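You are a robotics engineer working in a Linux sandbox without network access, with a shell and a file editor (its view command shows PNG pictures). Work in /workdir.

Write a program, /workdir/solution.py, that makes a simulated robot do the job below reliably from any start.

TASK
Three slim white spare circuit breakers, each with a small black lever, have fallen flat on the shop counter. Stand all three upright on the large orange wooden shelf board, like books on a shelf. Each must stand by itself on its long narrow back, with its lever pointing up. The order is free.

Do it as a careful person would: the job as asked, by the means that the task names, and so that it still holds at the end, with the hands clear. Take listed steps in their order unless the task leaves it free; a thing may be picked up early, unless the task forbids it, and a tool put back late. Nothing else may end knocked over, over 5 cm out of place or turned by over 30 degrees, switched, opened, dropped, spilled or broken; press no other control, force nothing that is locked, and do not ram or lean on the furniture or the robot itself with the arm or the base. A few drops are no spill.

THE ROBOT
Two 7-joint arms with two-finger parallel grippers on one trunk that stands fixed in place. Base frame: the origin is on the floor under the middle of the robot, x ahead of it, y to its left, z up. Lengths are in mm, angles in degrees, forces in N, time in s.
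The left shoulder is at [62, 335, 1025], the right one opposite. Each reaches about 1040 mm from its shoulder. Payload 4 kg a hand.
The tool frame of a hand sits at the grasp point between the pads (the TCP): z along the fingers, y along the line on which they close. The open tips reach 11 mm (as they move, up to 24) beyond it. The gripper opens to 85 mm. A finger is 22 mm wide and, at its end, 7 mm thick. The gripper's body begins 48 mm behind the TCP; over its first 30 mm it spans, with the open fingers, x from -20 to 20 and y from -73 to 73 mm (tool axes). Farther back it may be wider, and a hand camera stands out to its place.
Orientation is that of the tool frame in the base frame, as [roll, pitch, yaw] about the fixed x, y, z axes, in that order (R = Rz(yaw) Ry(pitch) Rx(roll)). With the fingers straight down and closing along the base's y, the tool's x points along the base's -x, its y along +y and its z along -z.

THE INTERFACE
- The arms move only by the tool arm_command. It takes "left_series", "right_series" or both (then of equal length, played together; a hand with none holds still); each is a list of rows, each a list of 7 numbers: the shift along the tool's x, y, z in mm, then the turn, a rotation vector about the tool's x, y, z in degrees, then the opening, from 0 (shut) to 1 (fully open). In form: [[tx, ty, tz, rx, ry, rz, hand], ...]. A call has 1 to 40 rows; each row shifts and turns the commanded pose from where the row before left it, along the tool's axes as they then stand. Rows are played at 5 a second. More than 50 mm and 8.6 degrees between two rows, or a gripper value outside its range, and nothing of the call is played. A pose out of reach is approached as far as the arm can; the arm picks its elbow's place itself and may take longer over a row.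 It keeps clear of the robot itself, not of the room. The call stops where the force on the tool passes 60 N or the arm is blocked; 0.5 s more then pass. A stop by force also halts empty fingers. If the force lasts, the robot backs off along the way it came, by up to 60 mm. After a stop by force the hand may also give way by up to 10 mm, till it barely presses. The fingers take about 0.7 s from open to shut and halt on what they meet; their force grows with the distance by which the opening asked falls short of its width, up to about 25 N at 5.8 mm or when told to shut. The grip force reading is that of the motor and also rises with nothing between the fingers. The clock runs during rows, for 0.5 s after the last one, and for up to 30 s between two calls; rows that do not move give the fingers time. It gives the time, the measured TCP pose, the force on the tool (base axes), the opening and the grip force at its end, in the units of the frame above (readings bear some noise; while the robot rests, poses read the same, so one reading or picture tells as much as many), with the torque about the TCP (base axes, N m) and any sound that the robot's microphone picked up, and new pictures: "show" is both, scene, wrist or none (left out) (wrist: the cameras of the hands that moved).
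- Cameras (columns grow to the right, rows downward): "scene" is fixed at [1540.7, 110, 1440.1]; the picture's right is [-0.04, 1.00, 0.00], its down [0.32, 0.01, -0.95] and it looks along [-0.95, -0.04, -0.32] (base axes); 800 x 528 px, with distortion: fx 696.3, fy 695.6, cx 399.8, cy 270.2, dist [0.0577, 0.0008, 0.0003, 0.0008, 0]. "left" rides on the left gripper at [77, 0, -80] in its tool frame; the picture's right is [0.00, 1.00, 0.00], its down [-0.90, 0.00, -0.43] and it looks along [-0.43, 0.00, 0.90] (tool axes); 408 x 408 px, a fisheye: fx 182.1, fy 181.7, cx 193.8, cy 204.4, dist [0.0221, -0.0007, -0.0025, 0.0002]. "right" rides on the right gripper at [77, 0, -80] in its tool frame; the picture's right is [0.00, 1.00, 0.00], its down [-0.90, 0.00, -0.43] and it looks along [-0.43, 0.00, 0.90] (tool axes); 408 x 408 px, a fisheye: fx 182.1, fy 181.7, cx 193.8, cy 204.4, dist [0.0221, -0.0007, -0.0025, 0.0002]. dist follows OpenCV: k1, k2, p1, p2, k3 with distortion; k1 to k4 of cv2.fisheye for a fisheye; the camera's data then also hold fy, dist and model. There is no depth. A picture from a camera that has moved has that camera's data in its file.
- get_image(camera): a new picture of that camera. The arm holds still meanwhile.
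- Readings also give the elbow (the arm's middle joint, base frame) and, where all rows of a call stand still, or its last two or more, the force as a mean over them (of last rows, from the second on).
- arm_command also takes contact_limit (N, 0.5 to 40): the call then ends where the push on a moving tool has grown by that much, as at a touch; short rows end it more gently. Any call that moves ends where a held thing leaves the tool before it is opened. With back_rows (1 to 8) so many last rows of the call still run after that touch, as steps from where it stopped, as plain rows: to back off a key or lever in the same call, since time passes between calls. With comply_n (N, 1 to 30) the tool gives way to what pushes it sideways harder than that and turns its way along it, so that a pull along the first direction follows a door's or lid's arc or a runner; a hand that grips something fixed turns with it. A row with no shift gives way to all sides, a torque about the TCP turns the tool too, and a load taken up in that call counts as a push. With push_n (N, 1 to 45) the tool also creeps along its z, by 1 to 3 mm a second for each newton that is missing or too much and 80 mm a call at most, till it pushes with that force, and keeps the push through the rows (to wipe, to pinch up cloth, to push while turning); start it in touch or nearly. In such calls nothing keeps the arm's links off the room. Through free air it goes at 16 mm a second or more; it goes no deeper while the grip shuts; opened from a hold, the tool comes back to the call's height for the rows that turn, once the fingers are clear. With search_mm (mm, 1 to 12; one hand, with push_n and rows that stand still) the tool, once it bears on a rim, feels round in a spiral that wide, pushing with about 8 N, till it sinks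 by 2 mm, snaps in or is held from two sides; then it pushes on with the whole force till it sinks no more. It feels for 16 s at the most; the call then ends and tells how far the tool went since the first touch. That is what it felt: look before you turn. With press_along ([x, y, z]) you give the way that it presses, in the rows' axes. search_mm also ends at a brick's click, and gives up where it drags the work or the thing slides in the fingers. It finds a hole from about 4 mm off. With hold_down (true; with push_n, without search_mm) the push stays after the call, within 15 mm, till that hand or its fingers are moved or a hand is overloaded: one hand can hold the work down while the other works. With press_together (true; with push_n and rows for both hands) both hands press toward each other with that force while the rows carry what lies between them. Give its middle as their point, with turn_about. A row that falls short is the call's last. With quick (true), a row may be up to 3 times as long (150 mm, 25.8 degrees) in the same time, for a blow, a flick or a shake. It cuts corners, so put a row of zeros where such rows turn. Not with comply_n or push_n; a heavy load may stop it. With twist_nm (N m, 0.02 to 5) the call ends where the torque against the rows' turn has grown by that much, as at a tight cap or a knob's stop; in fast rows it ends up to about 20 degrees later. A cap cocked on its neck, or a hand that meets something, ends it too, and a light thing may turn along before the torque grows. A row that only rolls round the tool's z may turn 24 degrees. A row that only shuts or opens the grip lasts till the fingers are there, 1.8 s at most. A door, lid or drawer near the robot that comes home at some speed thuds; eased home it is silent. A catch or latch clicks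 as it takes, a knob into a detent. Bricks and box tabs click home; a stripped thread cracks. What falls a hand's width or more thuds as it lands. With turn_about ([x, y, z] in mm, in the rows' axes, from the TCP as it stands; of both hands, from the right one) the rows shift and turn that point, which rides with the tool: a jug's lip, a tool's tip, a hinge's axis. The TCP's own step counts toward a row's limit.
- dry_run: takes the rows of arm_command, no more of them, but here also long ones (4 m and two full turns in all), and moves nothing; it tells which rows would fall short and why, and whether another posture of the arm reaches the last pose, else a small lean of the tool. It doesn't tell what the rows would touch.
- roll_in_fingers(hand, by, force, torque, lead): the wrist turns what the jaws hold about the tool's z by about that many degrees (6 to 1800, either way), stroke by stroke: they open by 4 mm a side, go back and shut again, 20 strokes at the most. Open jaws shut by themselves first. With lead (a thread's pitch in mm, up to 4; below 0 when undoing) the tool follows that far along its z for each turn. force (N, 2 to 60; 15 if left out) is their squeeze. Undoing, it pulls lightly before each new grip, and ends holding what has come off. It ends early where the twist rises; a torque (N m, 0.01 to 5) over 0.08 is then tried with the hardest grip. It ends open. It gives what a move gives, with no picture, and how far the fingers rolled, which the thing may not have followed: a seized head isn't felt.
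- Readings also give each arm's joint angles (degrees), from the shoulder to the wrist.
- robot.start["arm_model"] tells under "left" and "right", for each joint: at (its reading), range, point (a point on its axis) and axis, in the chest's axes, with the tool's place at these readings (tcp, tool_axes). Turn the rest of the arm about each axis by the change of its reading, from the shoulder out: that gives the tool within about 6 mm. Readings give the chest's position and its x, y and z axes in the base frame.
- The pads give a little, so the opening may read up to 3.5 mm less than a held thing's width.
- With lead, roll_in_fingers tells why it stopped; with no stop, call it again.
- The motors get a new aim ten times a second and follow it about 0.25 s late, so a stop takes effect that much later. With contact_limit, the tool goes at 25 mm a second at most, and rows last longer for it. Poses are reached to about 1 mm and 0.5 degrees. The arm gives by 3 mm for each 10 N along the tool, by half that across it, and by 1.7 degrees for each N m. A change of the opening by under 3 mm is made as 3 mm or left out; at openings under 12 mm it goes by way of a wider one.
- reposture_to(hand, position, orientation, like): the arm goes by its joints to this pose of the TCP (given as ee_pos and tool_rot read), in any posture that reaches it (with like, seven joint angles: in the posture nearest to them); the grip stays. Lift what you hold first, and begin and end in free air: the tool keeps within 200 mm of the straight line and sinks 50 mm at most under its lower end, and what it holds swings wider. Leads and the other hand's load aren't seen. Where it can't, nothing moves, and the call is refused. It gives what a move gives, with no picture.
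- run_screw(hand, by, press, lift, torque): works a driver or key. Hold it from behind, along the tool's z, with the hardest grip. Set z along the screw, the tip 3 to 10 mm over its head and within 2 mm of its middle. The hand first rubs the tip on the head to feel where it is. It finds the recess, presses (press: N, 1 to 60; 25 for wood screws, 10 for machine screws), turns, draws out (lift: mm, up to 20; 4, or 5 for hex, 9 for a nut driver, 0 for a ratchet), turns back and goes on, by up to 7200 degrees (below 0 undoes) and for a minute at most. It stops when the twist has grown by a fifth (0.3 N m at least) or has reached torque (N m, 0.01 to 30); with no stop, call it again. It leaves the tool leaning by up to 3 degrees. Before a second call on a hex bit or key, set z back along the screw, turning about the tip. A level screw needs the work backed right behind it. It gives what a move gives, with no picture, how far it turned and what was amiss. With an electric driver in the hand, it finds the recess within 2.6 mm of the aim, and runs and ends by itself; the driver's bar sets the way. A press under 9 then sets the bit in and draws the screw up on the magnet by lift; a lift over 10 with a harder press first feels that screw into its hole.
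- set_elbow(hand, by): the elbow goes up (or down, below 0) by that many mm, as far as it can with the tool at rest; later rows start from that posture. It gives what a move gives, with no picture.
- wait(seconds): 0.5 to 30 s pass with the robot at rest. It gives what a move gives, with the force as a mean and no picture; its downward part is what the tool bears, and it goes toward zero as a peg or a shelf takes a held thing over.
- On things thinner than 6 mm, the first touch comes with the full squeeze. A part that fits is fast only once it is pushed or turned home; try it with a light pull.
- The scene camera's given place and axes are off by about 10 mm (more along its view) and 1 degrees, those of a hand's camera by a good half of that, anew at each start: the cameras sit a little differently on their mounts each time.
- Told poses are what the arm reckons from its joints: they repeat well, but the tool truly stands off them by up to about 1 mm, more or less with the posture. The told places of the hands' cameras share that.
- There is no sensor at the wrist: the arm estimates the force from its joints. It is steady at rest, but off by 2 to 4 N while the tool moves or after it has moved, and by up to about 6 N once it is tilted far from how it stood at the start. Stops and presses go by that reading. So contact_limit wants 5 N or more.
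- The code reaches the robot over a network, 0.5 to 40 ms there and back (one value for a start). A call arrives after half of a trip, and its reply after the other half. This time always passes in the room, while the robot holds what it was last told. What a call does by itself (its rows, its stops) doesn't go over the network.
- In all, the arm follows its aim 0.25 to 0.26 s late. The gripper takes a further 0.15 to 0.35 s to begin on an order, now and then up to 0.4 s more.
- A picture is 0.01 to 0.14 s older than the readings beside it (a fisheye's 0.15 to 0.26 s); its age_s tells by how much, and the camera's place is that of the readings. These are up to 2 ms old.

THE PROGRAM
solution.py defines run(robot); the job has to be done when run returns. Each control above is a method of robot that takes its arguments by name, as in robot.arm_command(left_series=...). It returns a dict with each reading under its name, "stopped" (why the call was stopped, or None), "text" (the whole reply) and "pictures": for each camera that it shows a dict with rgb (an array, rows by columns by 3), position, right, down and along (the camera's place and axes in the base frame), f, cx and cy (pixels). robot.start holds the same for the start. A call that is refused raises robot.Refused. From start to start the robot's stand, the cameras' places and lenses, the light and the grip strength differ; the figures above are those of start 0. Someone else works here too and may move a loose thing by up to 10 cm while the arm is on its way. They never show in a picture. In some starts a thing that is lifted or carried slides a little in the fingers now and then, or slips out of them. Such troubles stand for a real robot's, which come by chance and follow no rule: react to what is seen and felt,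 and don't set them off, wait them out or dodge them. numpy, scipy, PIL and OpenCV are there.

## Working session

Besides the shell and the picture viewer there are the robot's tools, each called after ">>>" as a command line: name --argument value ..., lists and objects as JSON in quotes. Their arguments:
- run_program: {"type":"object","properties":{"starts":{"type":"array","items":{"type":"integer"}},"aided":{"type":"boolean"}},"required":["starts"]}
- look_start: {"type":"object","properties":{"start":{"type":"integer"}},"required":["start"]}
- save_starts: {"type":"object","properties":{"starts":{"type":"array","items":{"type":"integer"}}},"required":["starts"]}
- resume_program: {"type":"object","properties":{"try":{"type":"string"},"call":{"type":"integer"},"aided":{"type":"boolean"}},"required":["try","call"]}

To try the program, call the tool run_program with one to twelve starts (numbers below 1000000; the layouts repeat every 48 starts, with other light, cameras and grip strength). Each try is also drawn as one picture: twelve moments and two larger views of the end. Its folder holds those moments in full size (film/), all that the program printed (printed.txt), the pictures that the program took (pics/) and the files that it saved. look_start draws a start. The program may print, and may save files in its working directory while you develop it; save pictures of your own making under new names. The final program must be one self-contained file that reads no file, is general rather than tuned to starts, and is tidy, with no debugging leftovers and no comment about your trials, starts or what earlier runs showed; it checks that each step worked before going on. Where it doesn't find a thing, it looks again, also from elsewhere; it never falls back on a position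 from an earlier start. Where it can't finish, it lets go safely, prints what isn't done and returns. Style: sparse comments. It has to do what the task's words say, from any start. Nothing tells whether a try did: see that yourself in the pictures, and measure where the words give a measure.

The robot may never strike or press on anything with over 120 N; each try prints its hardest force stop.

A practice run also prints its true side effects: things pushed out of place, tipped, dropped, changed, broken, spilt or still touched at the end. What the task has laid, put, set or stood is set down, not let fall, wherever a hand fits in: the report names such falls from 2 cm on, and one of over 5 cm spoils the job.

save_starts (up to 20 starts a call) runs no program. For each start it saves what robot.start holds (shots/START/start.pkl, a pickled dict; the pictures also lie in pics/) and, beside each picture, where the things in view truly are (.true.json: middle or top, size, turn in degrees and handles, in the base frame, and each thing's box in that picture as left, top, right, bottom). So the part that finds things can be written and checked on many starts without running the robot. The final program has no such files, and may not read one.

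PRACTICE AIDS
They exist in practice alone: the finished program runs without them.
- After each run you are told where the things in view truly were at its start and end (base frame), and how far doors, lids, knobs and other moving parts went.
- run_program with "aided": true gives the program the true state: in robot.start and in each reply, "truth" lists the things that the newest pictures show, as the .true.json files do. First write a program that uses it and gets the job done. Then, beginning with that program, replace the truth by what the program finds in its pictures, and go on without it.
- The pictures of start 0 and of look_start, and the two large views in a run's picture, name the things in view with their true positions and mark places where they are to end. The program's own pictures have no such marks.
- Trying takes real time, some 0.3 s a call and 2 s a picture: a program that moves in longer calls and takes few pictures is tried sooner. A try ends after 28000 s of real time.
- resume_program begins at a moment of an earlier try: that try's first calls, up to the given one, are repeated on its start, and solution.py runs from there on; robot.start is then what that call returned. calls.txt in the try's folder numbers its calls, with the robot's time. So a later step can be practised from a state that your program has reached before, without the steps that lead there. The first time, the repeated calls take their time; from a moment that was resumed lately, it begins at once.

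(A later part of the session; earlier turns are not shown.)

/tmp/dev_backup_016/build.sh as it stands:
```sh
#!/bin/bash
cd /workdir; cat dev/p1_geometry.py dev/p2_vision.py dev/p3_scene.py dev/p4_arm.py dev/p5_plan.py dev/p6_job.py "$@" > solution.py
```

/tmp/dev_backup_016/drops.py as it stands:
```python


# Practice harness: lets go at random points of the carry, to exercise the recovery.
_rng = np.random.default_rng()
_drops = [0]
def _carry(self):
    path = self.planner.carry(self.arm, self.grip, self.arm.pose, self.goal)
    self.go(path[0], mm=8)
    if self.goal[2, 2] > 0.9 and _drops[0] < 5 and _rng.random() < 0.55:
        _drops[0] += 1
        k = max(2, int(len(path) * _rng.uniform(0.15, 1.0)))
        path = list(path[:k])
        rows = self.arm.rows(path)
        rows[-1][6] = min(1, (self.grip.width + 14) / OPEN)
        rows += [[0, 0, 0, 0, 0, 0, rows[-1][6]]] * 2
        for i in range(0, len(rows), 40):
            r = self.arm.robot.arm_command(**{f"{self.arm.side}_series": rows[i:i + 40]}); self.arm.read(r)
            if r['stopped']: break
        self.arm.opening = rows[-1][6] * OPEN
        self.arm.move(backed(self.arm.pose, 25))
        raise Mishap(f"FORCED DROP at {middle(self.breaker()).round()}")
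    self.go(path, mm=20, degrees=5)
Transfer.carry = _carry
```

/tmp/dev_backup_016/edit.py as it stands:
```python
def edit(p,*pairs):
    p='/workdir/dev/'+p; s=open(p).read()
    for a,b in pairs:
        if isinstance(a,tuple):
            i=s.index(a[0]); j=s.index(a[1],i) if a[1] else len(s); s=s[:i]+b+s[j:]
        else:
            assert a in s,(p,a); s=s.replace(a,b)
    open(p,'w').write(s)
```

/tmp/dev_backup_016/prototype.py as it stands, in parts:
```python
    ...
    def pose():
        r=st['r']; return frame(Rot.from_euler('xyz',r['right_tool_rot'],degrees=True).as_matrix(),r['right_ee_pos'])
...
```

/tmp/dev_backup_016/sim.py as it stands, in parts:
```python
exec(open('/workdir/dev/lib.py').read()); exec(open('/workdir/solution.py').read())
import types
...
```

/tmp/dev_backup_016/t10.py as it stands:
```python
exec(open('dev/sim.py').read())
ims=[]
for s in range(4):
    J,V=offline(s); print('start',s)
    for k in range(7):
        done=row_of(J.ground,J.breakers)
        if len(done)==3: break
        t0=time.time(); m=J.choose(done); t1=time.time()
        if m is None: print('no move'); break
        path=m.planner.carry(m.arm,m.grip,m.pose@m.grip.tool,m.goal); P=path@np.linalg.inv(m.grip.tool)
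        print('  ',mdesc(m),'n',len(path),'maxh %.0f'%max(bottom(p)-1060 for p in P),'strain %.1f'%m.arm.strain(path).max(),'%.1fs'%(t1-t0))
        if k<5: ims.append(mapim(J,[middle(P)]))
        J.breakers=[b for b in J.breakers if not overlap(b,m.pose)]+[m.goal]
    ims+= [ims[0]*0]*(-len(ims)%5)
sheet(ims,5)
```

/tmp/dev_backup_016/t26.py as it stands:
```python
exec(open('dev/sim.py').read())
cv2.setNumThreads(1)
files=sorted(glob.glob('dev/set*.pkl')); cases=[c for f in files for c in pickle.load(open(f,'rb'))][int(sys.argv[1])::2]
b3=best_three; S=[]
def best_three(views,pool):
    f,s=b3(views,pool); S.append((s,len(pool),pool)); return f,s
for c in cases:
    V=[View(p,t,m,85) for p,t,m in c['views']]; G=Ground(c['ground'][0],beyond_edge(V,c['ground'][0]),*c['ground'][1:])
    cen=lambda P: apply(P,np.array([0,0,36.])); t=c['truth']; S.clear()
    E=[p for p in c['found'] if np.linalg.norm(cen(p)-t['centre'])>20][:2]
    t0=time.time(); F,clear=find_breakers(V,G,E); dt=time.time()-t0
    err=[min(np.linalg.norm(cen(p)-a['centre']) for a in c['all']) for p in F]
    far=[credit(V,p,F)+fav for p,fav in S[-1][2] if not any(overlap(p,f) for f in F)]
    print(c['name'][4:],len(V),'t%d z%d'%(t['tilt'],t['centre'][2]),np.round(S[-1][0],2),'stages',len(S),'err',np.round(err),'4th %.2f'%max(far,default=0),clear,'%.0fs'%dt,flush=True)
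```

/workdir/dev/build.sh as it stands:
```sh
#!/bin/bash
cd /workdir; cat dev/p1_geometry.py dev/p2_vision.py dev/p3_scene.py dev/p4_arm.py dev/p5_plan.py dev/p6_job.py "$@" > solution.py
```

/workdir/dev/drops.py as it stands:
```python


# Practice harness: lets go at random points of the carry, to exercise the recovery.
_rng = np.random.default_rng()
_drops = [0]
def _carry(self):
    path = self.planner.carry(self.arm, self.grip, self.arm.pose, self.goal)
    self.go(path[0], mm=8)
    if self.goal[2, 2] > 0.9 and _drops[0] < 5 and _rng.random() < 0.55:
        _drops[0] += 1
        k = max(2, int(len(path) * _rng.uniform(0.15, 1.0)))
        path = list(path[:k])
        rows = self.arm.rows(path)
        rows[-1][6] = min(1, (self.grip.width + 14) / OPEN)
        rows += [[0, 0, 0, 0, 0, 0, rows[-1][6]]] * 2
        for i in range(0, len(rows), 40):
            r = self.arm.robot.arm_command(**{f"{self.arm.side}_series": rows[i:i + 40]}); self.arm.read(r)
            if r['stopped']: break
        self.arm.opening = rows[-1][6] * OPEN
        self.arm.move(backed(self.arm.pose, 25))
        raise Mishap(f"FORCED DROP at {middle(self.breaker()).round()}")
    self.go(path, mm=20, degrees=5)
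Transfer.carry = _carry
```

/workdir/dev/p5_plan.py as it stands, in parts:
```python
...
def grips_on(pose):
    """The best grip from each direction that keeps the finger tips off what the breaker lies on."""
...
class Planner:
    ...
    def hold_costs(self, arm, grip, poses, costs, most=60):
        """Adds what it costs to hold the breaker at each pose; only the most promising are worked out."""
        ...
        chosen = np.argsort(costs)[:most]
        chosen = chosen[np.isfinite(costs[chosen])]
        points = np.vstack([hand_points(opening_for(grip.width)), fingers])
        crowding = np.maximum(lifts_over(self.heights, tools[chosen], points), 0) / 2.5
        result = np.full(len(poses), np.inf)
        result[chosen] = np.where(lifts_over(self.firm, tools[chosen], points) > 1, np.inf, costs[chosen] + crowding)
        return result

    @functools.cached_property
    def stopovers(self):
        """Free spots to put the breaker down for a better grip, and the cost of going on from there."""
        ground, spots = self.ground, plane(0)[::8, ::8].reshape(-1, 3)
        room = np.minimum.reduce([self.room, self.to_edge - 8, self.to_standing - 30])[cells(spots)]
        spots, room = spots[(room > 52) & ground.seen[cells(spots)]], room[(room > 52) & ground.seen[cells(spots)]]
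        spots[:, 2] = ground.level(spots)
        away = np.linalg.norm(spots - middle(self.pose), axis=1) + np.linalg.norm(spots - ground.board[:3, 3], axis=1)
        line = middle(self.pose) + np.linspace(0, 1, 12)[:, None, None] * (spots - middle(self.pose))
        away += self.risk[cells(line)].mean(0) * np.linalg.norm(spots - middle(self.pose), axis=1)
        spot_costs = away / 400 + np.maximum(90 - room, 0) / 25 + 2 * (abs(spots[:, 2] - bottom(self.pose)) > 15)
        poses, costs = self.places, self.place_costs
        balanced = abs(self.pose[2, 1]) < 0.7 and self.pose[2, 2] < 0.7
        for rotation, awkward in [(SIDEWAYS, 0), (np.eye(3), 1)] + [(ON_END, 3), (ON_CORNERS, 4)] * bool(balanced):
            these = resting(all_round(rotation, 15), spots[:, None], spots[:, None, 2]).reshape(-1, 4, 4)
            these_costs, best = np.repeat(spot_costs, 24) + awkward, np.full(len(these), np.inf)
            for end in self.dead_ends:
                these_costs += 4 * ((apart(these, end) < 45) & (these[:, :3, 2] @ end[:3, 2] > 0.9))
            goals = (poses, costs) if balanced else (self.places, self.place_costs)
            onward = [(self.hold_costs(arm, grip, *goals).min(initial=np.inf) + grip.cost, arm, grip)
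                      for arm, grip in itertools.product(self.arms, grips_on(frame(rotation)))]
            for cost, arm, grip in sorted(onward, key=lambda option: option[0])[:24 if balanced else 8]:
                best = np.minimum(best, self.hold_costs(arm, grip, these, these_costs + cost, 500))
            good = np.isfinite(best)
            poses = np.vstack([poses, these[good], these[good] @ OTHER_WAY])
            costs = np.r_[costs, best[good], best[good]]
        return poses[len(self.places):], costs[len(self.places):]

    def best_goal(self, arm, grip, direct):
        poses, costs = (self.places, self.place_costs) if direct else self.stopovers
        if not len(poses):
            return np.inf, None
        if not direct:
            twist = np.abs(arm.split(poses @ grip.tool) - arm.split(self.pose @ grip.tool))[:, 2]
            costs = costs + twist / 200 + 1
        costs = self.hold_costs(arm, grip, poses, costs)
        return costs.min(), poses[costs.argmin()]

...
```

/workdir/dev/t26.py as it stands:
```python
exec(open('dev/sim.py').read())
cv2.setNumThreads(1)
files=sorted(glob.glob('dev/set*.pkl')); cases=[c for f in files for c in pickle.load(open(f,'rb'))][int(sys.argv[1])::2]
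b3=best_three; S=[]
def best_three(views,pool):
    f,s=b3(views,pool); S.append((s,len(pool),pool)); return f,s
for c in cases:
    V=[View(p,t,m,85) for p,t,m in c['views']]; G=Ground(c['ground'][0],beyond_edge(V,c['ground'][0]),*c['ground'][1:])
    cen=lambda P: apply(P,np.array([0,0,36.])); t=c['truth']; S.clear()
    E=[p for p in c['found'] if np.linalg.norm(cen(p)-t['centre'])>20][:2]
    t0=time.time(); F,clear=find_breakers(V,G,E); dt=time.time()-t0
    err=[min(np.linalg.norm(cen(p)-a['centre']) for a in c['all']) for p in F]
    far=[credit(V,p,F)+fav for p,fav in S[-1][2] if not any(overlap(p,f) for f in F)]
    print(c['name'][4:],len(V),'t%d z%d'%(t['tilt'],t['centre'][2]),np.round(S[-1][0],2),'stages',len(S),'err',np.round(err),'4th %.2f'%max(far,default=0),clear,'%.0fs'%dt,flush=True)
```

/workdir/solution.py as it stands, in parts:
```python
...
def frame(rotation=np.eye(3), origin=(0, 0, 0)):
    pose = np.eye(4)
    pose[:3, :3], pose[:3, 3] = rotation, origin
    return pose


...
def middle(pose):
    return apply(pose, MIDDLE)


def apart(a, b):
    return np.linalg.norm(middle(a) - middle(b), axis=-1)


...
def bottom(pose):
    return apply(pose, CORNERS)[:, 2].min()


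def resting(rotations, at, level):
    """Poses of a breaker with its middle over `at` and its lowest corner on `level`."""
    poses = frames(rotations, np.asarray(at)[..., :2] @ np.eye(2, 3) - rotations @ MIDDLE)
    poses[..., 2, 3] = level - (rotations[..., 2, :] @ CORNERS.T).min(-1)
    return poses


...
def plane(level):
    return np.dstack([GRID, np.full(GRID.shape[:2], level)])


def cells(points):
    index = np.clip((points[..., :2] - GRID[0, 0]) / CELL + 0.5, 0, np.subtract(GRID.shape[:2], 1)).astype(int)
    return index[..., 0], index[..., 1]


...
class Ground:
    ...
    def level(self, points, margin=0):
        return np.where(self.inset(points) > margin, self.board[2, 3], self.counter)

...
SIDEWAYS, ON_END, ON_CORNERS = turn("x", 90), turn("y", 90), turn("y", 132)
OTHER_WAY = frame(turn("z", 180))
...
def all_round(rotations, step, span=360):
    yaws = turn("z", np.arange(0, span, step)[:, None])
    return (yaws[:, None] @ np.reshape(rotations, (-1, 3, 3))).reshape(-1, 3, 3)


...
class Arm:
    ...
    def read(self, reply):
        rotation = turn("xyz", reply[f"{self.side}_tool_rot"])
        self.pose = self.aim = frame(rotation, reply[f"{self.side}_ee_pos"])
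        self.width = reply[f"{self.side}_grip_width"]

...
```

```bash
cd /workdir && cat > /tmp/e.py <<'EOF'
exec(open('/workdir/dev/edit.py').read())
edit('p5_plan.py',
(('    @functools.cached_property\n','    def best_goal'),
'''    def free_spots(self):
        """Spots with room to put the breaker down, and what the detour over each costs."""
        ground, spots = self.ground, plane(0)[::8, ::8].reshape(-1, 3)
        room = np.minimum.reduce([self.room, self.to_edge - 8, self.to_standing - 30])[cells(spots)]
        free = (room > 52) & ground.seen[cells(spots)]
        spots, room, start = spots[free], room[free], middle(self.pose)
        spots[:, 2] = ground.level(spots)
        risk = self.risk[cells(start + np.linspace(0, 1, 12)[:, None, None] * (spots - start))].mean(0)
        away = (1 + risk) * np.linalg.norm(spots - start, axis=1) + np.linalg.norm(spots - ground.board[:3, 3], axis=1)
        return spots, away / 400 + np.maximum(90 - room, 0) / 25 + 2 * (abs(spots[:, 2] - bottom(self.pose)) > 15)

    @functools.cached_property
    def stopovers(self):
        """Poses to put the breaker down in for a better grip, and the cost of going on from each."""
        spots, spot_costs = self.free_spots()
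        ways = [(SIDEWAYS, 0), (np.eye(3), 1)]
        if abs(self.pose[2, 1]) < 0.7 and self.pose[2, 2] < 0.7:
            ways += [(ON_END, 3), (ON_CORNERS, 4)]
        poses, costs = self.places, self.place_costs
        for rotation, awkward in ways:
            these = resting(all_round(rotation, 15), spots[:, None], spots[:, None, 2]).reshape(-1, 4, 4)
            these_costs, best = np.repeat(spot_costs, 24) + awkward, np.full(len(these), np.inf)
            for end in self.dead_ends:
                these_costs += 4 * ((apart(these, end) < 45) & (these[:, :3, 2] @ end[:3, 2] > 0.9))
            onward = [(self.hold_costs(arm, grip, poses, costs).min(initial=np.inf) + grip.cost, arm, grip)
                      for arm, grip in itertools.product(self.arms, grips_on(frame(rotation)))]
            for cost, arm, grip in sorted(onward, key=lambda option: option[0])[:4 * len(ways)]:
                best = np.minimum(best, self.hold_costs(arm, grip, these, these_costs + cost, 500))
            good = np.isfinite(best)
            poses, costs = np.vstack([poses, these[good], these[good] @ OTHER_WAY]), np.r_[costs, best[good], best[good]]
        return poses[len(self.places):], costs[len(self.places):]

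'''),
('''            poses, costs = np.vstack([poses, these[good], these[good] @ OTHER_WAY]), np.r_[costs, best[good], best[good]]
''','''            poses = np.vstack([poses, these[good], these[good] @ OTHER_WAY])
            costs = np.r_[costs, best[good], best[good]]
'''))
EOF
python /tmp/e.py && dev/build.sh && awk 'length>120' solution.py
(timeout 570 python dev/t30.py 0 90 > /tmp/o0) & (OMP_NUM_THREADS=1 python dev/t10.py; OMP_NUM_THREADS=1 python dev/t17.py) | cut -c1-150; wait; wc -l /tmp/o0;  grep -hv 'done$' /tmp/o0; grep -hE '\][2-9][0-9]+[lr]|[lr]80' /tmp/o0
```

```text
start 0
   8.8 right w65 q0.7 tilt 15>15 cam 0.3>0.3 | flat+ [ 650 -280 1069] -90 > flat+ [ 642 -216 1069] -105 n 7 maxh 18 strain 0.0 6.0s
   5.5 right w44 q1.3 tilt 30>60 cam -0.5>0.9 | flat+ [ 642 -216 1069] -105 > up+ [ 756  256 1122] -130 n 52 maxh 51 strain 0.7 0.5s
   9.0 right w65 q0.8 tilt 30>30 cam 0.5>0.5 | flat+ [ 800 -240 1069] -90 > flat+ [ 666 -216 1069] -105 n 12 maxh 18 strain 0.2 3.0s
   5.3 right w44 q1.3 tilt 30>60 cam -0.5>0.9 | flat+ [ 666 -216 1069] -105 > up+ [ 735  232 1122] -130 n 52 maxh 53 strain 0.5 0.5s
   9.2 right w65 q0.9 tilt 45>45 cam 0.7>0.7 | flat+ [ 850 -100 1069] -90 > flat+ [ 666 -216 1069] -105 n 18 maxh 18 strain 0.2 1.7s
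   5.3 right w44 q1.3 tilt 30>60 cam -0.5>0.9 | flat+ [ 666 -216 1069] -105 > up+ [ 714  207 1122] -130 n 52 maxh 50 strain 0.8 0.3s
start 1
   5.9 right w44 q1.3 tilt 30>60 cam -0.5>0.9 | flat+ [ 600 -230 1069] -90 > up+ [ 707  306 1122] -130 n 48 maxh 50 strain 0.4 0.5s
   8.9 right w65 q0.8 tilt 30>30 cam 0.5>0.5 | flat+ [ 750 -190 1069] -90 > flat+ [ 666 -168 1069] -105 n 9 maxh 18 strain 0.0 3.2s
   5.5 right w44 q1.3 tilt 30>60 cam -0.5>0.9 | flat+ [ 666 -168 1069] -105 > up+ [ 686  282 1122] -130 n 52 maxh 50 strain 0.2 0.4s
   9.1 right w65 q0.9 tilt 45>45 cam 0.7>0.7 | flat+ [ 800  -50 1069] -90 > flat+ [ 690 -144 1069] -105 n 13 maxh 18 strain 0.0 1.8s
   5.4 right w44 q1.3 tilt 30>60 cam -0.5>0.9 | flat+ [ 690 -144 1069] -105 > up+ [ 666  257 1122] -130 n 52 maxh 50 strain 0.4 0.3s
start 2
   6.8 right w44 q1.1 tilt 15>75 cam -0.3>1.0 | flat+ [ 600 -330 1069] -90 > up+ [ 707  205 1122] -130 n 51 maxh 50 strain 1.2 1.0s
   8.7 right w65 q0.9 tilt 45>45 cam 0.7>0.7 | flat+ [ 800 -150 1069] -90 > flat+ [ 762 -168 1069] -120 n 14 maxh 19 strain 0.0 3.2s
   5.5 right w44 q1.3 tilt 45>45 cam -0.7>0.7 | flat+ [ 762 -168 1069] -120 > up+ [ 686  180 1122] -130 n 56 maxh 53 strain 0.2 0.4s
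   8.7 right w65 q0.8 tilt 30>30 cam 0.5>0.5 | flat+ [ 750 -290 1069] -90 > flat+ [ 714 -240 1069] -105 n 8 maxh 18 strain 0.0 1.5s
   5.4 right w44 q1.3 tilt 45>45 cam -0.7>0.7 | flat+ [ 714 -240 1069] -105 > up+ [ 666  156 1122] -130 n 51 maxh 50 strain 0.6 0.3s
start 3
   6.6 right w44 q1.1 tilt 15>75 cam -0.3>1.0 | flat+ [ 600 -280 1069] -90 > up+ [ 707  256 1122] -130 n 51 maxh 50 strain 1.2 0.5s
   8.7 right w65 q0.8 tilt 30>30 cam 0.5>0.5 | flat+ [ 750 -240 1069] -90 > flat+ [ 666 -216 1069] -105 n 9 maxh 18 strain 0.0 3.1s
   5.3 right w44 q1.3 tilt 30>60 cam -0.5>0.9 | flat+ [ 666 -216 1069] -105 > up+ [ 686  232 1122] -130 n 52 maxh 50 strain 0.0 0.5s
   8.8 right w65 q0.9 tilt 45>45 cam 0.7>0.7 | flat+ [ 800 -100 1069] -90 > flat+ [ 738 -144 1069] -105 n 8 maxh 18 strain 0.0 1.6s
   5.4 right w44 q1.3 tilt 45>45 cam -0.7>0.7 | flat+ [ 738 -144 1069] -105 > up+ [ 665  207 1122] -130 n 51 maxh 51 strain 0.5 0.3s
case flat+ [ 823   53 1069] 11
   13.4 left w44 q1.7 tilt 45>45 cam 0.7>0.7 | flat+ [ 823   53 1069] 11 > flat+ [ 570  336 1069] 90 4s
   5.8 left w44 q1.3 tilt 30>60 cam -0.5>0.9 | flat+ [ 570  336 1069] 90 > up+ [ 714  207 1122] -130 0s
case flat+ [ 840   80 1069] 50
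   7.3 left w0 q2.2 tilt 45>45 cam 0.7>0.7 | flat+ [ 840   80 1069] 50 > flat+ [ 825   54 1069] 50 0s
   11.1 left w65 q0.8 tilt 45>45 cam 0.7>0.7 | flat+ [ 825   54 1069] 50 > flat+ [ 570  336 1069] 105 2s
   5.4 left w44 q1.3 tilt 30>60 cam -0.5>0.9 | flat+ [ 570  336 1069] 105 > up+ [ 714  207 1122] -130 0s
case flat+ [ 830   70 1069] 140
   10.5 right w45 q2.6 tilt 45>45 cam 0.7>0.7 | flat+ [ 830   70 1069] 140 > flat+ [ 834    0 1069] 135 2s
   5.7 left w44 q1.3 tilt 45>45 cam 0.7>-0.7 | flat+ [ 834    0 1069] 135 > up+ [ 714  207 1122] -130 0s
case flat+ [ 860  100 1069] -40
   14.7 left w44 q1.7 tilt 45>45 cam 0.7>0.7 | flat+ [ 860  100 1069] -40 > flat+ [ 570  336 1069] 90 2s
   5.8 left w44 q1.3 tilt 30>60 cam -0.5>0.9 | flat+ [ 570  336 1069] 90 > up+ [ 714  207 1122] -130 0s
case flat+ [ 624   20 1069] 78
   6.1 left w44 q1.3 tilt 45>45 cam 0.7>-0.7 | flat+ [ 624   20 1069] 78 > up+ [ 714  207 1122] -130 0s
case flat+ [ 634   90 1069] 100
   9.0 left w44 q1.1 tilt 15>75 cam 0.3>-1.0 | flat+ [ 634   90 1069] 100 > up+ [ 714  207 1122] -130 2s
case flat+ [ 725   27 1069] -164
   8.6 left w0 q2.2 tilt 45>45 cam 0.7>0.7 | flat+ [ 725   27 1069] -164 > flat+ [ 815   27 1069] -164 2s
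   6.0 left w44 q1.3 tilt 45>45 cam 0.7>-0.7 | flat+ [ 815   27 1069] -164 > up+ [ 714  207 1122] -130 0s
case flat+ [ 750   50 1083] 80
   8.1 right w0 q2.2 tilt 45>45 cam 0.7>0.7 | flat+ [ 750   50 1083] 80 > flat+ [ 814  -14 1083] 80 2s
   7.3 right w0 q2.2 tilt 45>45 cam 0.7>0.7 | flat+ [ 814  -14 1083] 80 > flat+ [ 821  -43 1083] 80 2s
   7.3 right w0 q2.2 tilt 45>45 cam 0.7>0.7 | flat+ [ 821  -43 1083] 80 > flat+ [ 814  -72 1083] 80 2s
   7.3 right w0 q2.2 tilt 45>45 cam 0.7>0.7 | flat+ [ 814  -72 1083] 80 > flat+ [ 799  -98 1083] 80 2s
case flat+ [ 760   10 1069] 20
   13.8 right w44 q1.7 tilt 45>45 cam 0.7>0.7 | flat+ [ 760   10 1069] 20 > flat+ [ 618 -192 1069] 90 2s
   5.7 left w44 q1.3 tilt 45>45 cam 0.7>-0.7 | flat+ [ 618 -192 1069] 90 > up+ [ 714  207 1122] -130 0s
case flat+ [ 690  190 1101] -130
   1.7 left w44 q1.3 tilt 45>45 cam -0.7>0.7 | flat+ [ 690  190 1101] -130 > up+ [ 714  207 1122] -130 0s
case flat+ [ 770  180 1101] 50
   12.3 left w45 q2.5 tilt 30>30 cam 0.5>0.5 | flat+ [ 770  180 1101] 50 > flat+ [ 594  384 1069] 120 2s
   5.4 left w44 q1.3 tilt 30>60 cam -0.5>0.9 | flat+ [ 594  384 1069] 120 > up+ [ 714  207 1122] -130 0s
case flat+ [ 700 -130 1069] 80
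   11.7 right w45 q2.5 tilt 30>30 cam 0.5>0.5 | flat+ [ 700 -130 1069] 80 > flat+ [ 690 -216 1069] 135 2s
   5.4 right w44 q1.3 tilt 30>60 cam -0.5>0.9 | flat+ [ 690 -216 1069] 135 > up+ [ 714  207 1122] -130 0s
case flat+ [ 520 -200 1069] 30
   9.5 right w65 q0.7 tilt 15>15 cam 0.3>0.3 | flat+ [ 520 -200 1069] 30 > flat+ [ 618 -192 1069] 135 2s
   5.3 right w44 q1.3 tilt 30>60 cam -0.5>0.9 | flat+ [ 618 -192 1069] 135 > up+ [ 714  207 1122] -130 0s
case flat+ [ 640 -420 1069] -90
   43.9 right w0 q2.3 tilt 15>15 cam 0.3>0.3 | flat+ [ 640 -420 1069] -90 > flat+ [ 640 -340 1069] -90 2s
   8.7 right w65 q0.7 tilt 15>15 cam 0.3>0.3 | flat+ [ 640 -340 1069] -90 > flat+ [ 642 -216 1069] -105 2s
   5.3 right w44 q1.3 tilt 30>60 cam -0.5>0.9 | flat+ [ 642 -216 1069] -105 > up+ [ 714  207 1122] -130 0s
case up+ [ 677  164 1122] -130
   1.0 right w44 q1.0 tilt 60>60 cam 0.9>0.9 | up+ [ 677  164 1122] -130 > up+ [ 714  207 1122] -130 0s
90 /tmp/o0
166 (725, -243) -91 NO MOVE
166 (797, -236) 75 [5s]48r18>end+ [0s]7l18>up+ done
cor (732, 57) 21 [5s]18l80>end+~ [5s]11r18>up+ [0s]5l44>up+ done
```

```bash
cd /workdir && cp solution.py /tmp/clean.py && sed "s#/workdir/solution.py#/tmp/clean.py#" dev/sim.py > dev/sim_clean.py && sed "s#dev/sim.py#dev/sim_clean.py#" dev/t26.py > dev/t26c.py && (OMP_NUM_THREADS=1 nohup python dev/t26c.py 0 > /tmp/d0 2>&1 &) ; (OMP_NUM_THREADS=1 nohup python dev/t26c.py 1 > /tmp/d1 2>&1 &) ; sleep 570; cat /tmp/d0 /tmp/d1 | wc -l
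```

```text
24
```

```bash
cd /workdir && while pgrep -f t26c.py >/dev/null; do sleep 5; done; sort /tmp/d0 /tmp/d1; dev/build.sh dev/debug.py dev/drops.py
```

```text
start13#23 3 t0 z1128 [0.85 0.8  0.66] stages 3 err [3. 1. 1.] 4th 0.42 True 41s
start13#7 3 t90 z1069 [0.86 0.85 0.71] stages 2 err [1. 1. 3.] 4th 0.39 True 7s
start14#35 3 t0 z1096 [0.81 0.77 0.59] stages 3 err [2. 2. 2.] 4th 0.44 True 42s
start15#21 3 t89 z1070 [0.87 0.76 0.73] stages 2 err [2. 1. 2.] 4th 0.45 True 7s
start16#31 3 t90 z1069 [0.87 0.77 0.72] stages 2 err [1. 1. 1.] 4th 0.44 True 7s
start16#43 3 t57 z1087 [0.87 0.77 0.71] stages 2 err [1. 1. 3.] 4th 0.47 True 7s
start16#47 3 t90 z1069 [0.87 0.76 0.72] stages 2 err [1. 1. 2.] 4th 0.39 True 7s
start16#51 3 t96 z1073 [0.85 0.77 0.69] stages 2 err [1. 1. 2.] 4th 0.41 True 7s
start17#3 3 t90 z1069 [0.85 0.82 0.78] stages 2 err [1. 1. 1.] 4th 0.44 True 7s
start18#31 3 t0 z1128 [0.83 0.79 0.7 ] stages 2 err [1. 2. 2.] 4th 0.43 True 7s
start22#29 3 t90 z1069 [0.85 0.82 0.76] stages 2 err [3. 2. 2.] 4th 0.49 True 7s
start25#13 3 t0 z1128 [0.8  0.8  0.75] stages 2 err [2. 2. 4.] 4th 0.38 True 8s
start28#23 3 t0 z1128 [0.81 0.79 0.64] stages 3 err [3. 2. 2.] 4th 0.43 True 38s
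start29#29 3 t0 z1128 [0.82 0.79 0.78] stages 2 err [2. 1. 3.] 4th 0.41 True 7s
start31#13 3 t0 z1128 [0.82 0.8  0.78] stages 2 err [1. 1. 3.] 4th 0.42 True 7s
start33#173 7 t90 z1069 [0.82 0.79 0.69] stages 3 err [1. 2. 1.] 4th 0.42 True 89s
start33#19 3 t0 z1096 [0.87 0.8  0.66] stages 3 err [1. 1. 2.] 4th 0.43 True 40s
start33#219 7 t0 z1128 [0.89 0.82 0.69] stages 3 err [2. 1. 1.] 4th 0.45 True 95s
start33#30 7 t33 z1112 [0.9  0.84 0.68] stages 3 err [1. 1. 1.] 4th 0.42 True 90s
start34#112 7 t90 z1069 [0.92 0.71 0.49] stages 3 err [3. 2. 4.] 4th 0.44 False 101s
start34#123 7 t90 z1069 [0.92 0.69 0.5 ] stages 3 err [3. 2. 4.] 4th 0.41 False 100s
start34#145 7 t90 z1069 [0.92 0.6  0.45] stages 3 err [ 3.  3. 11.] 4th 0.42 False 102s
start34#18 7 t90 z1100 [0.85 0.83 0.57] stages 3 err [1. 2. 3.] 4th 0.43 True 102s
start34#51 7 t90 z1069 [0.8  0.66 0.58] stages 3 err [2. 2. 3.] 4th 0.42 True 103s
start34#79 7 t0 z1096 [0.91 0.76 0.5 ] stages 3 err [3. 2. 4.] 4th 0.44 False 100s
start34#79 7 t0 z1128 [0.81 0.76 0.5 ] stages 3 err [3. 2. 4.] 4th 0.44 False 100s
start35#25 3 t90 z1069 [0.86 0.7  0.6 ] stages 3 err [2. 4. 1.] 4th 0.47 True 45s
start35#45 3 t90 z1069 [0.87 0.72 0.69] stages 2 err [2. 1. 1.] 4th 0.44 True 9s
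start35#49 3 t90 z1069 [0.87 0.75 0.68] stages 2 err [2. 1. 0.] 4th 0.44 True 8s
start35#57 3 t59 z1086 [0.89 0.71 0.7 ] stages 2 err [2. 7. 1.] 4th 0.45 True 8s
start35#81 3 t90 z1069 [0.87 0.78 0.56] stages 3 err [2. 2. 1.] 4th 0.45 True 42s
start36#31 3 t0 z1128 [0.79 0.75 0.69] stages 2 err [2. 4. 3.] 4th 0.42 True 8s
start37#21 3 t90 z1069 [0.87 0.81 0.61] stages 3 err [2. 1. 2.] 4th 0.44 True 44s
start37#3 3 t90 z1069 [0.83 0.8  0.76] stages 2 err [2. 2. 4.] 4th 0.45 True 8s
start39#25 3 t90 z1069 [0.83 0.77 0.66] stages 3 err [4. 2. 2.] 4th 0.42 True 43s
start39#37 3 t90 z1069 [0.84 0.77 0.65] stages 3 err [3. 2. 2.] 4th 0.43 True 42s
start39#41 3 t90 z1069 [0.83 0.8  0.75] stages 2 err [4. 3. 2.] 4th 0.39 True 8s
start39#45 3 t90 z1101 [0.82 0.76 0.74] stages 2 err [4. 3. 3.] 4th 0.40 True 8s
start39#49 3 t90 z1101 [0.84 0.76 0.73] stages 2 err [3. 2. 2.] 4th 0.43 True 8s
start39#53 3 t90 z1101 [0.84 0.77 0.71] stages 2 err [4. 2. 2.] 4th 0.39 True 8s
start39#7 3 t90 z1069 [0.84 0.83 0.68] stages 2 err [5. 3. 3.] 4th 0.42 True 8s
```

```bash
cd /workdir && pgrep -fa "t26c|t30" ; sed -i 's/_rng.uniform(0.15, 1.0)/_rng.uniform(0.5, 0.85)/; s/_drops\[0\] < 5 and _rng.random() < 0.55/_drops[0] < 3 and _rng.random() < 0.75/' dev/drops.py && dev/build.sh dev/debug.py dev/drops.py && python -c "exec(open('solution.py').read())" && grep -n "ON_CORNERS\|_rng\." solution.py
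```

```text
510:SIDEWAYS, ON_END, ON_CORNERS = turn("x", 90), turn("y", 90), turn("y", 132)
967:            ways += [(ON_END, 3), (ON_CORNERS, 4)]
1424:    if self.goal[2, 2] > 0.9 and _drops[0] < 3 and _rng.random() < 0.75:
1426:        k = max(2, int(len(path) * _rng.uniform(0.5, 0.85)))
```

>>> run_program --starts '[34,43,46,44,47,48,49,50]' --aided true

```text
start 34: the program ran to its end; ended at 383 s after 179 calls; force stops 0; side effects: none; picture: runs/018_start34/film.png
truly, at the start (base frame, mm): spare breaker middle [800.0, -106.0, 1069.0], turned -90.0 degrees; veneered shelf board middle [748.0, 305.0, 1084.0], turned -130.0 degrees; spare breaker middle [750.0, -246.0, 1069.0], turned -90.0 degrees; spare breaker middle [600.0, -286.0, 1069.0], turned -90.0 degrees; screw case middle [514.0, -47.0, 1074.0], turned -130.0 degrees; drill bit middle [548.0, 123.0, 1063.0], turned -160.0 degrees; drill bit middle [611.0, 75.0, 1063.0], turned -130.0 degrees; bit pack middle [643.0, -56.0, 1065.0], turned -125.0 degrees; wire coil middle [545.0, -525.0, 1085.0], turned -70.0 degrees
truly, at the end (base frame, mm): spare breaker middle [669.0, 208.0, 1128.0], turned 50.0 degrees; veneered shelf board middle [748.0, 305.0, 1084.0], turned -130.0 degrees; spare breaker middle [687.0, 231.0, 1128.0], turned 50.0 degrees; spare breaker middle [705.0, 256.0, 1128.0], turned 51.0 degrees; screw bag middle [539.0, 532.0, 1080.0], turned -125.0 degrees; wall plug bag middle [683.0, 535.0, 1107.0], turned -130.0 degrees; screw case middle [514.0, -47.0, 1074.0], turned -130.0 degrees; bit pack middle [643.0, -56.0, 1065.0], turned -125.0 degrees; plywood offcut middle [746.0, 317.0, 1068.0], turned -132.0 degrees; first bar clamp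 release middle [626.0, 652.0, 1072.0], slid to -0.0 (shut 0.0, open 5.0); first bar clamp jaw middle [613.0, 691.0, 1072.0], slid to 0.0 (shut -44.0, open 130.0); wire coil middle [545.0, -525.0, 1085.0], turned -70.0 degrees; bar clamp middle [614.0, 651.0, 1072.0], turned -152.0 degrees; drill bit middle [548.0, 123.0, 1063.0], turned -160.0 degrees; drill bit middle [611.0, 75.0, 1063.0], turned -130.0 degrees; first bar clamp trigger middle [611.0, 745.0, 1072.0], turned to -0.0 degrees (shut 0.0, open 20.0)
truly, parts that move: first bar clamp release slides from 0 (shut) to 5 (open) mm: -0 at the start, -0 to -0 on the way, -0 at the end; first bar clamp jaw slides from -44 (shut) to 130 (open) mm: 0 at the start, 0 to 0 on the way, 0 at the end; first bar clamp trigger turns from 0 (shut) to 20 (open) degrees: -0 at the start, -0 to -0 on the way, -0 at the end
All three breakers stand on the board.

start 43: the program ran to its end; ended at 345 s after 146 calls; force stops 0; side effects: none; picture: runs/018_start43/film.png
truly, at the start (base frame, mm): spare breaker middle [800.0, -106.0, 1069.0], turned -90.0 degrees; veneered shelf board middle [748.0, 305.0, 1084.0], turned -130.0 degrees; spare breaker middle [750.0, -246.0, 1069.0], turned -90.0 degrees; spare breaker middle [600.0, -286.0, 1069.0], turned -90.0 degrees; drill bit middle [548.0, 123.0, 1063.0], turned -160.0 degrees; screw case middle [514.0, -47.0, 1074.0], turned -130.0 degrees; drill bit middle [611.0, 75.0, 1063.0], turned -130.0 degrees; bit pack middle [643.0, -56.0, 1065.0], turned -125.0 degrees; wire coil middle [545.0, -525.0, 1085.0], turned -70.0 degrees
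truly, at the end (base frame, mm): spare breaker middle [677.0, 168.0, 1128.0], turned 51.0 degrees; veneered shelf board middle [748.0, 305.0, 1084.0], turned -130.0 degrees; spare breaker middle [686.0, 231.0, 1128.0], turned 50.0 degrees; spare breaker middle [707.0, 256.0, 1128.0], turned 50.0 degrees; screw bag middle [539.0, 532.0, 1080.0], turned -125.0 degrees; wall plug bag middle [683.0, 535.0, 1107.0], turned -130.0 degrees; screw case middle [514.0, -47.0, 1074.0], turned -130.0 degrees; bit pack middle [643.0, -56.0, 1065.0], turned -125.0 degrees; plywood offcut middle [746.0, 317.0, 1068.0], turned -132.0 degrees; first bar clamp release middle [626.0, 652.0, 1072.0], slid to -0.0 (shut 0.0, open 5.0); first bar clamp jaw middle [613.0, 691.0, 1072.0], slid to 0.0 (shut -44.0, open 130.0); wire coil middle [545.0, -525.0, 1085.0], turned -70.0 degrees; bar clamp middle [614.0, 651.0, 1072.0], turned -152.0 degrees; drill bit middle [548.0, 123.0, 1063.0], turned -160.0 degrees; carpenter pencil middle [500.0, 735.0, 1063.0], turned -102.0 degrees; drill bit middle [611.0, 75.0, 1063.0], turned -130.0 degrees
truly, parts that move: first bar clamp release slides from 0 (shut) to 5 (open) mm: -0 at the start, -0 to -0 on the way, -0 at the end; first bar clamp jaw slides from -44 (shut) to 130 (open) mm: 0 at the start, 0 to 0 on the way, 0 at the end; first bar clamp trigger turns from 0 (shut) to 20 (open) degrees: -0 at the start, -0 to -0 on the way, -0 at the end
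All three breakers stand on the board.

start 46: the program ran to its end; ended at 639 s after 277 calls; force stops 0; side effects: none; picture: runs/018_start46/film.png
truly, at the start (base frame, mm): spare breaker middle [800.0, -106.0, 1069.0], turned -90.0 degrees; veneered shelf board middle [748.0, 305.0, 1084.0], turned -130.0 degrees; spare breaker middle [750.0, -246.0, 1069.0], turned -90.0 degrees; spare breaker middle [600.0, -286.0, 1069.0], turned -90.0 degrees; drill bit middle [548.0, 123.0, 1063.0], turned -160.0 degrees; screw case middle [514.0, -47.0, 1074.0], turned -130.0 degrees; drill bit middle [611.0, 75.0, 1063.0], turned -130.0 degrees; bit pack middle [643.0, -56.0, 1065.0], turned -125.0 degrees
truly, at the end (base frame, mm): spare breaker middle [664.0, 208.0, 1128.0], turned 50.0 degrees; veneered shelf board middle [747.0, 306.0, 1084.0], turned -130.0 degrees; spare breaker middle [685.0, 232.0, 1128.0], turned 50.0 degrees; spare breaker middle [705.0, 257.0, 1128.0], turned 50.0 degrees; screw bag middle [539.0, 532.0, 1080.0], turned -125.0 degrees; wall plug bag middle [683.0, 535.0, 1107.0], turned -130.0 degrees; screw case middle [514.0, -47.0, 1074.0], turned -130.0 degrees; bit pack middle [643.0, -56.0, 1065.0], turned -125.0 degrees; plywood offcut middle [746.0, 317.0, 1068.0], turned -132.0 degrees; first bar clamp release middle [626.0, 652.0, 1072.0], slid to -0.0 (shut 0.0, open 5.0); first bar clamp jaw middle [613.0, 691.0, 1072.0], slid to 0.0 (shut -44.0, open 130.0); wire coil middle [545.0, -525.0, 1085.0], turned -70.0 degrees; bar clamp middle [614.0, 651.0, 1072.0], turned -152.0 degrees; drill bit middle [548.0, 123.0, 1063.0], turned -160.0 degrees; carpenter pencil middle [500.0, 735.0, 1063.0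], turned -102.0 degrees; drill bit middle [611.0, 75.0, 1063.0], turned -130.0 degrees
truly, parts that move: first bar clamp release slides from 0 (shut) to 5 (open) mm: -0 at the start, -0 to -0 on the way, -0 at the end; first bar clamp jaw slides from -44 (shut) to 130 (open) mm: 0 at the start, 0 to 0 on the way, 0 at the end; first bar clamp trigger turns from 0 (shut) to 20 (open) degrees: -0 at the start, -0 to -0 on the way, -0 at the end
All three breakers stand on the board.

start 44: the program ran to its end; ended at 418 s after 176 calls; force stops 0; side effects: none; picture: runs/018_start44/film.png
truly, at the start (base frame, mm): spare breaker middle [800.0, -106.0, 1069.0], turned -90.0 degrees; veneered shelf board middle [748.0, 305.0, 1084.0], turned -130.0 degrees; spare breaker middle [750.0, -246.0, 1069.0], turned -90.0 degrees; spare breaker middle [600.0, -286.0, 1069.0], turned -90.0 degrees; screw case middle [514.0, -47.0, 1074.0], turned -130.0 degrees; drill bit middle [548.0, 123.0, 1063.0], turned -160.0 degrees; drill bit middle [611.0, 75.0, 1063.0], turned -130.0 degrees; bit pack middle [643.0, -56.0, 1065.0], turned -125.0 degrees; wire coil middle [545.0, -525.0, 1085.0], turned -70.0 degrees
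truly, at the end (base frame, mm): spare breaker middle [667.0, 209.0, 1128.0], turned 50.0 degrees; veneered shelf board middle [748.0, 305.0, 1084.0], turned -130.0 degrees; spare breaker middle [687.0, 234.0, 1128.0], turned 50.0 degrees; spare breaker middle [706.0, 258.0, 1128.0], turned 50.0 degrees; screw bag middle [539.0, 532.0, 1080.0], turned -125.0 degrees; wall plug bag middle [683.0, 535.0, 1107.0], turned -130.0 degrees; screw case middle [514.0, -47.0, 1074.0], turned -130.0 degrees; bit pack middle [643.0, -56.0, 1065.0], turned -125.0 degrees; plywood offcut middle [746.0, 317.0, 1068.0], turned -132.0 degrees; first bar clamp release middle [626.0, 652.0, 1072.0], slid to -0.0 (shut 0.0, open 5.0); first bar clamp jaw middle [613.0, 691.0, 1072.0], slid to 0.0 (shut -44.0, open 130.0); wire coil middle [545.0, -525.0, 1085.0], turned -70.0 degrees; bar clamp middle [614.0, 651.0, 1072.0], turned -152.0 degrees; drill bit middle [548.0, 123.0, 1063.0], turned -160.0 degrees; carpenter pencil middle [500.0, 735.0, 1063.0], turned -102.0 degrees; drill bit middle [611.0, 75.0, 1063.0], turned -130.0 degrees
truly, parts that move: first bar clamp release slides from 0 (shut) to 5 (open) mm: -0 at the start, -0 to -0 on the way, -0 at the end; first bar clamp jaw slides from -44 (shut) to 130 (open) mm: 0 at the start, 0 to 0 on the way, 0 at the end; first bar clamp trigger turns from 0 (shut) to 20 (open) degrees: -0 at the start, -0 to -0 on the way, -0 at the end; middle second counter drawer slides from 0 (shut) to 300 (open) mm: 0 at the start, 0 to 0 on the way, 0 at the end; middle first counter drawer slides from 0 (shut) to 300 (open) mm: 0 at the start, 0 to 0 on the way, 0 at the end; near second counter drawer slides from 0 (shut) to 300 (open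) mm: 0 at the start, 0 to 0 on the way, 0 at the end
All three breakers stand on the board.

start 47: the program ran to its end; ended at 481 s after 220 calls; force stops 0; side effects: none; picture: runs/018_start47/film.png
truly, at the start (base frame, mm): spare breaker middle [800.0, -106.0, 1069.0], turned -90.0 degrees; veneered shelf board middle [748.0, 305.0, 1084.0], turned -130.0 degrees; spare breaker middle [750.0, -246.0, 1069.0], turned -90.0 degrees; spare breaker middle [600.0, -286.0, 1069.0], turned -90.0 degrees; drill bit middle [548.0, 123.0, 1063.0], turned -160.0 degrees; screw case middle [514.0, -47.0, 1074.0], turned -130.0 degrees; drill bit middle [611.0, 75.0, 1063.0], turned -130.0 degrees; bit pack middle [643.0, -56.0, 1065.0], turned -125.0 degrees; wire coil middle [545.0, -525.0, 1085.0], turned -70.0 degrees
truly, at the end (base frame, mm): spare breaker middle [667.0, 232.0, 1128.0], turned 50.0 degrees; veneered shelf board middle [748.0, 305.0, 1084.0], turned -130.0 degrees; spare breaker middle [687.0, 256.0, 1128.0], turned 51.0 degrees; spare breaker middle [647.0, 208.0, 1128.0], turned -129.0 degrees; screw bag middle [539.0, 532.0, 1080.0], turned -125.0 degrees; wall plug bag middle [683.0, 535.0, 1107.0], turned -130.0 degrees; screw case middle [514.0, -47.0, 1074.0], turned -130.0 degrees; bit pack middle [643.0, -56.0, 1065.0], turned -125.0 degrees; plywood offcut middle [746.0, 317.0, 1068.0], turned -132.0 degrees; first bar clamp release middle [626.0, 652.0, 1072.0], slid to -0.0 (shut 0.0, open 5.0); first bar clamp jaw middle [613.0, 691.0, 1072.0], slid to 0.0 (shut -44.0, open 130.0); wire coil middle [545.0, -525.0, 1085.0], turned -70.0 degrees; bar clamp middle [614.0, 651.0, 1072.0], turned -152.0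 degrees; drill bit middle [548.0, 123.0, 1063.0], turned -160.0 degrees; drill bit middle [611.0, 75.0, 1063.0], turned -130.0 degrees; tool belt middle [864.0, 604.0, 1122.0], turned -132.0 degrees
truly, parts that move: first bar clamp release slides from 0 (shut) to 5 (open) mm: -0 at the start, -0 to -0 on the way, -0 at the end; first bar clamp jaw slides from -44 (shut) to 130 (open) mm: 0 at the start, 0 to 0 on the way, 0 at the end; first bar clamp trigger turns from 0 (shut) to 20 (open) degrees: -0 at the start, -0 to -0 on the way, -0 at the end
All three breakers stand on the board.

start 48: the program ran to its end; ended at 534 s after 218 calls; force stops 0; side effects: none; picture: runs/018_start48/film.png
truly, at the start (base frame, mm): spare breaker middle [850.0, -106.0, 1069.0], turned -90.0 degrees; veneered shelf board middle [798.0, 305.0, 1084.0], turned -130.0 degrees; spare breaker middle [800.0, -246.0, 1069.0], turned -90.0 degrees; spare breaker middle [650.0, -286.0, 1069.0], turned -90.0 degrees; screw case middle [564.0, -47.0, 1074.0], turned -130.0 degrees; drill bit middle [598.0, 123.0, 1063.0], turned -160.0 degrees; drill bit middle [661.0, 75.0, 1063.0], turned -130.0 degrees; bit pack middle [693.0, -56.0, 1065.0], turned -125.0 degrees
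truly, at the end (base frame, mm): spare breaker middle [720.0, 206.0, 1128.0], turned 50.0 degrees; veneered shelf board middle [798.0, 305.0, 1084.0], turned -130.0 degrees; spare breaker middle [737.0, 231.0, 1128.0], turned -130.0 degrees; spare breaker middle [757.0, 256.0, 1128.0], turned -129.0 degrees; screw bag middle [589.0, 532.0, 1080.0], turned -125.0 degrees; wall plug bag middle [733.0, 535.0, 1107.0], turned -130.0 degrees; screw case middle [564.0, -47.0, 1074.0], turned -130.0 degrees; bit pack middle [692.0, -56.0, 1065.0], turned -125.0 degrees; first bar clamp release middle [676.0, 652.0, 1072.0], slid to -0.0 (shut 0.0, open 5.0); plywood offcut middle [796.0, 317.0, 1068.0], turned -132.0 degrees; first bar clamp jaw middle [663.0, 691.0, 1072.0], slid to 0.0 (shut -44.0, open 130.0); wire coil middle [595.0, -525.0, 1085.0], turned -70.0 degrees; drill bit middle [598.0, 123.0, 1063.0], turned -160.0 degrees; bar clamp middle [664.0, 651.0, 1072.0], turned -152.0 degrees; drill bit middle [661.0, 75.0, 1063.0], turned -130.0 degrees; first bar clamp trigger middle [661.0, 745.0, 1072.0], turned to -0.0 degrees (shut 0.0, open 20.0)
truly, parts that move: first bar clamp release slides from 0 (shut) to 5 (open) mm: -0 at the start, -0 to -0 on the way, -0 at the end; first bar clamp jaw slides from -44 (shut) to 130 (open) mm: 0 at the start, 0 to 0 on the way, 0 at the end; first bar clamp trigger turns from 0 (shut) to 20 (open) degrees: -0 at the start, -0 to -0 on the way, -0 at the end
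All three breakers stand on the board.

start 49: the program ran to its end; ended at 396 s after 172 calls; force stops 0; side effects: none; picture: runs/018_start49/film.png
truly, at the start (base frame, mm): spare breaker middle [800.0, -56.0, 1069.0], turned -90.0 degrees; veneered shelf board middle [748.0, 355.0, 1084.0], turned -130.0 degrees; spare breaker middle [750.0, -196.0, 1069.0], turned -90.0 degrees; spare breaker middle [600.0, -236.0, 1069.0], turned -90.0 degrees; screw case middle [514.0, 3.0, 1074.0], turned -130.0 degrees; drill bit middle [548.0, 173.0, 1063.0], turned -160.0 degrees; drill bit middle [611.0, 125.0, 1063.0], turned -130.0 degrees; bit pack middle [643.0, -6.0, 1065.0], turned -125.0 degrees; wire coil middle [545.0, -475.0, 1085.0], turned -70.0 degrees
truly, at the end (base frame, mm): spare breaker middle [664.0, 251.0, 1128.0], turned 50.0 degrees; veneered shelf board middle [748.0, 355.0, 1084.0], turned -130.0 degrees; spare breaker middle [685.0, 278.0, 1128.0], turned 50.0 degrees; spare breaker middle [705.0, 304.0, 1128.0], turned 50.0 degrees; screw bag middle [539.0, 582.0, 1080.0], turned -125.0 degrees; wall plug bag middle [683.0, 585.0, 1107.0], turned -130.0 degrees; plywood offcut middle [746.0, 367.0, 1068.0], turned -132.0 degrees; bit pack middle [643.0, -6.0, 1065.0], turned -125.0 degrees; wire coil middle [545.0, -475.0, 1085.0], turned -70.0 degrees; screw case middle [514.0, 3.0, 1074.0], turned -130.0 degrees; drill bit middle [548.0, 173.0, 1063.0], turned -160.0 degrees; first bar clamp release middle [626.0, 702.0, 1072.0], slid to -0.0 (shut 0.0, open 5.0); first bar clamp jaw middle [613.0, 741.0, 1072.0], slid to 0.0 (shut -44.0, open 130.0); drill bit middle [611.0, 125.0, 1063.0], turned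 -130.0 degrees; knotted carrier bag middle [720.0, -540.0, 1122.0], turned -110.0 degrees; bar clamp middle [614.0, 701.0, 1072.0], turned -152.0 degrees
truly, parts that move: first bar clamp release slides from 0 (shut) to 5 (open) mm: -0 at the start, -0 to -0 on the way, -0 at the end; first bar clamp jaw slides from -44 (shut) to 130 (open) mm: 0 at the start, 0 to 0 on the way, 0 at the end; first bar clamp trigger turns from 0 (shut) to 20 (open) degrees: -0 at the start, -0 to -0 on the way, -0 at the end
All three breakers stand on the board.

start 50: the program ran to its end; ended at 396 s after 173 calls; force stops 0; side effects: none; picture: runs/018_start50/film.png
truly, at the start (base frame, mm): spare breaker middle [800.0, -156.0, 1069.0], turned -90.0 degrees; veneered shelf board middle [748.0, 255.0, 1084.0], turned -130.0 degrees; spare breaker middle [750.0, -296.0, 1069.0], turned -90.0 degrees; spare breaker middle [600.0, -336.0, 1069.0], turned -90.0 degrees; drill bit middle [548.0, 73.0, 1063.0], turned -160.0 degrees; screw case middle [514.0, -97.0, 1074.0], turned -130.0 degrees; drill bit middle [611.0, 25.0, 1063.0], turned -130.0 degrees; bit pack middle [642.0, -106.0, 1065.0], turned -125.0 degrees
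truly, at the end (base frame, mm): spare breaker middle [679.0, 166.0, 1128.0], turned 50.0 degrees; veneered shelf board middle [748.0, 255.0, 1084.0], turned -130.0 degrees; spare breaker middle [660.0, 143.0, 1128.0], turned 50.0 degrees; spare breaker middle [699.0, 191.0, 1128.0], turned 51.0 degrees; screw bag middle [539.0, 482.0, 1080.0], turned -125.0 degrees; wall plug bag middle [683.0, 485.0, 1107.0], turned -130.0 degrees; screw case middle [514.0, -97.0, 1074.0], turned -130.0 degrees; bit pack middle [642.0, -106.0, 1065.0], turned -125.0 degrees; first bar clamp release middle [626.0, 602.0, 1072.0], slid to -0.0 (shut 0.0, open 5.0); first bar clamp jaw middle [613.0, 641.0, 1072.0], slid to 0.0 (shut -44.0, open 130.0); plywood offcut middle [746.0, 267.0, 1068.0], turned -132.0 degrees; bar clamp middle [614.0, 601.0, 1072.0], turned -152.0 degrees; carpenter pencil middle [500.0, 685.0, 1063.0], turned -102.0 degrees; drill bit middle [611.0, 25.0, 1063.0], turned -130.0 degrees; first bar clamp trigger middle [610.0, 695.0, 1072.0], turned to -0.0 degrees (shut 0.0, open 20.0); drill bit middle [548.0, 73.0, 1063.0], turned -160.0 degrees
truly, parts that move: first bar clamp release slides from 0 (shut) to 5 (open) mm: -0 at the start, -0 to -0 on the way, -0 at the end; first bar clamp jaw slides from -44 (shut) to 130 (open) mm: 0 at the start, 0 to 0 on the way, 0 at the end; first bar clamp trigger turns from 0 (shut) to 20 (open) degrees: -0 at the start, -0 to -0 on the way, -0 at the end
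All three breakers stand on the board.
```

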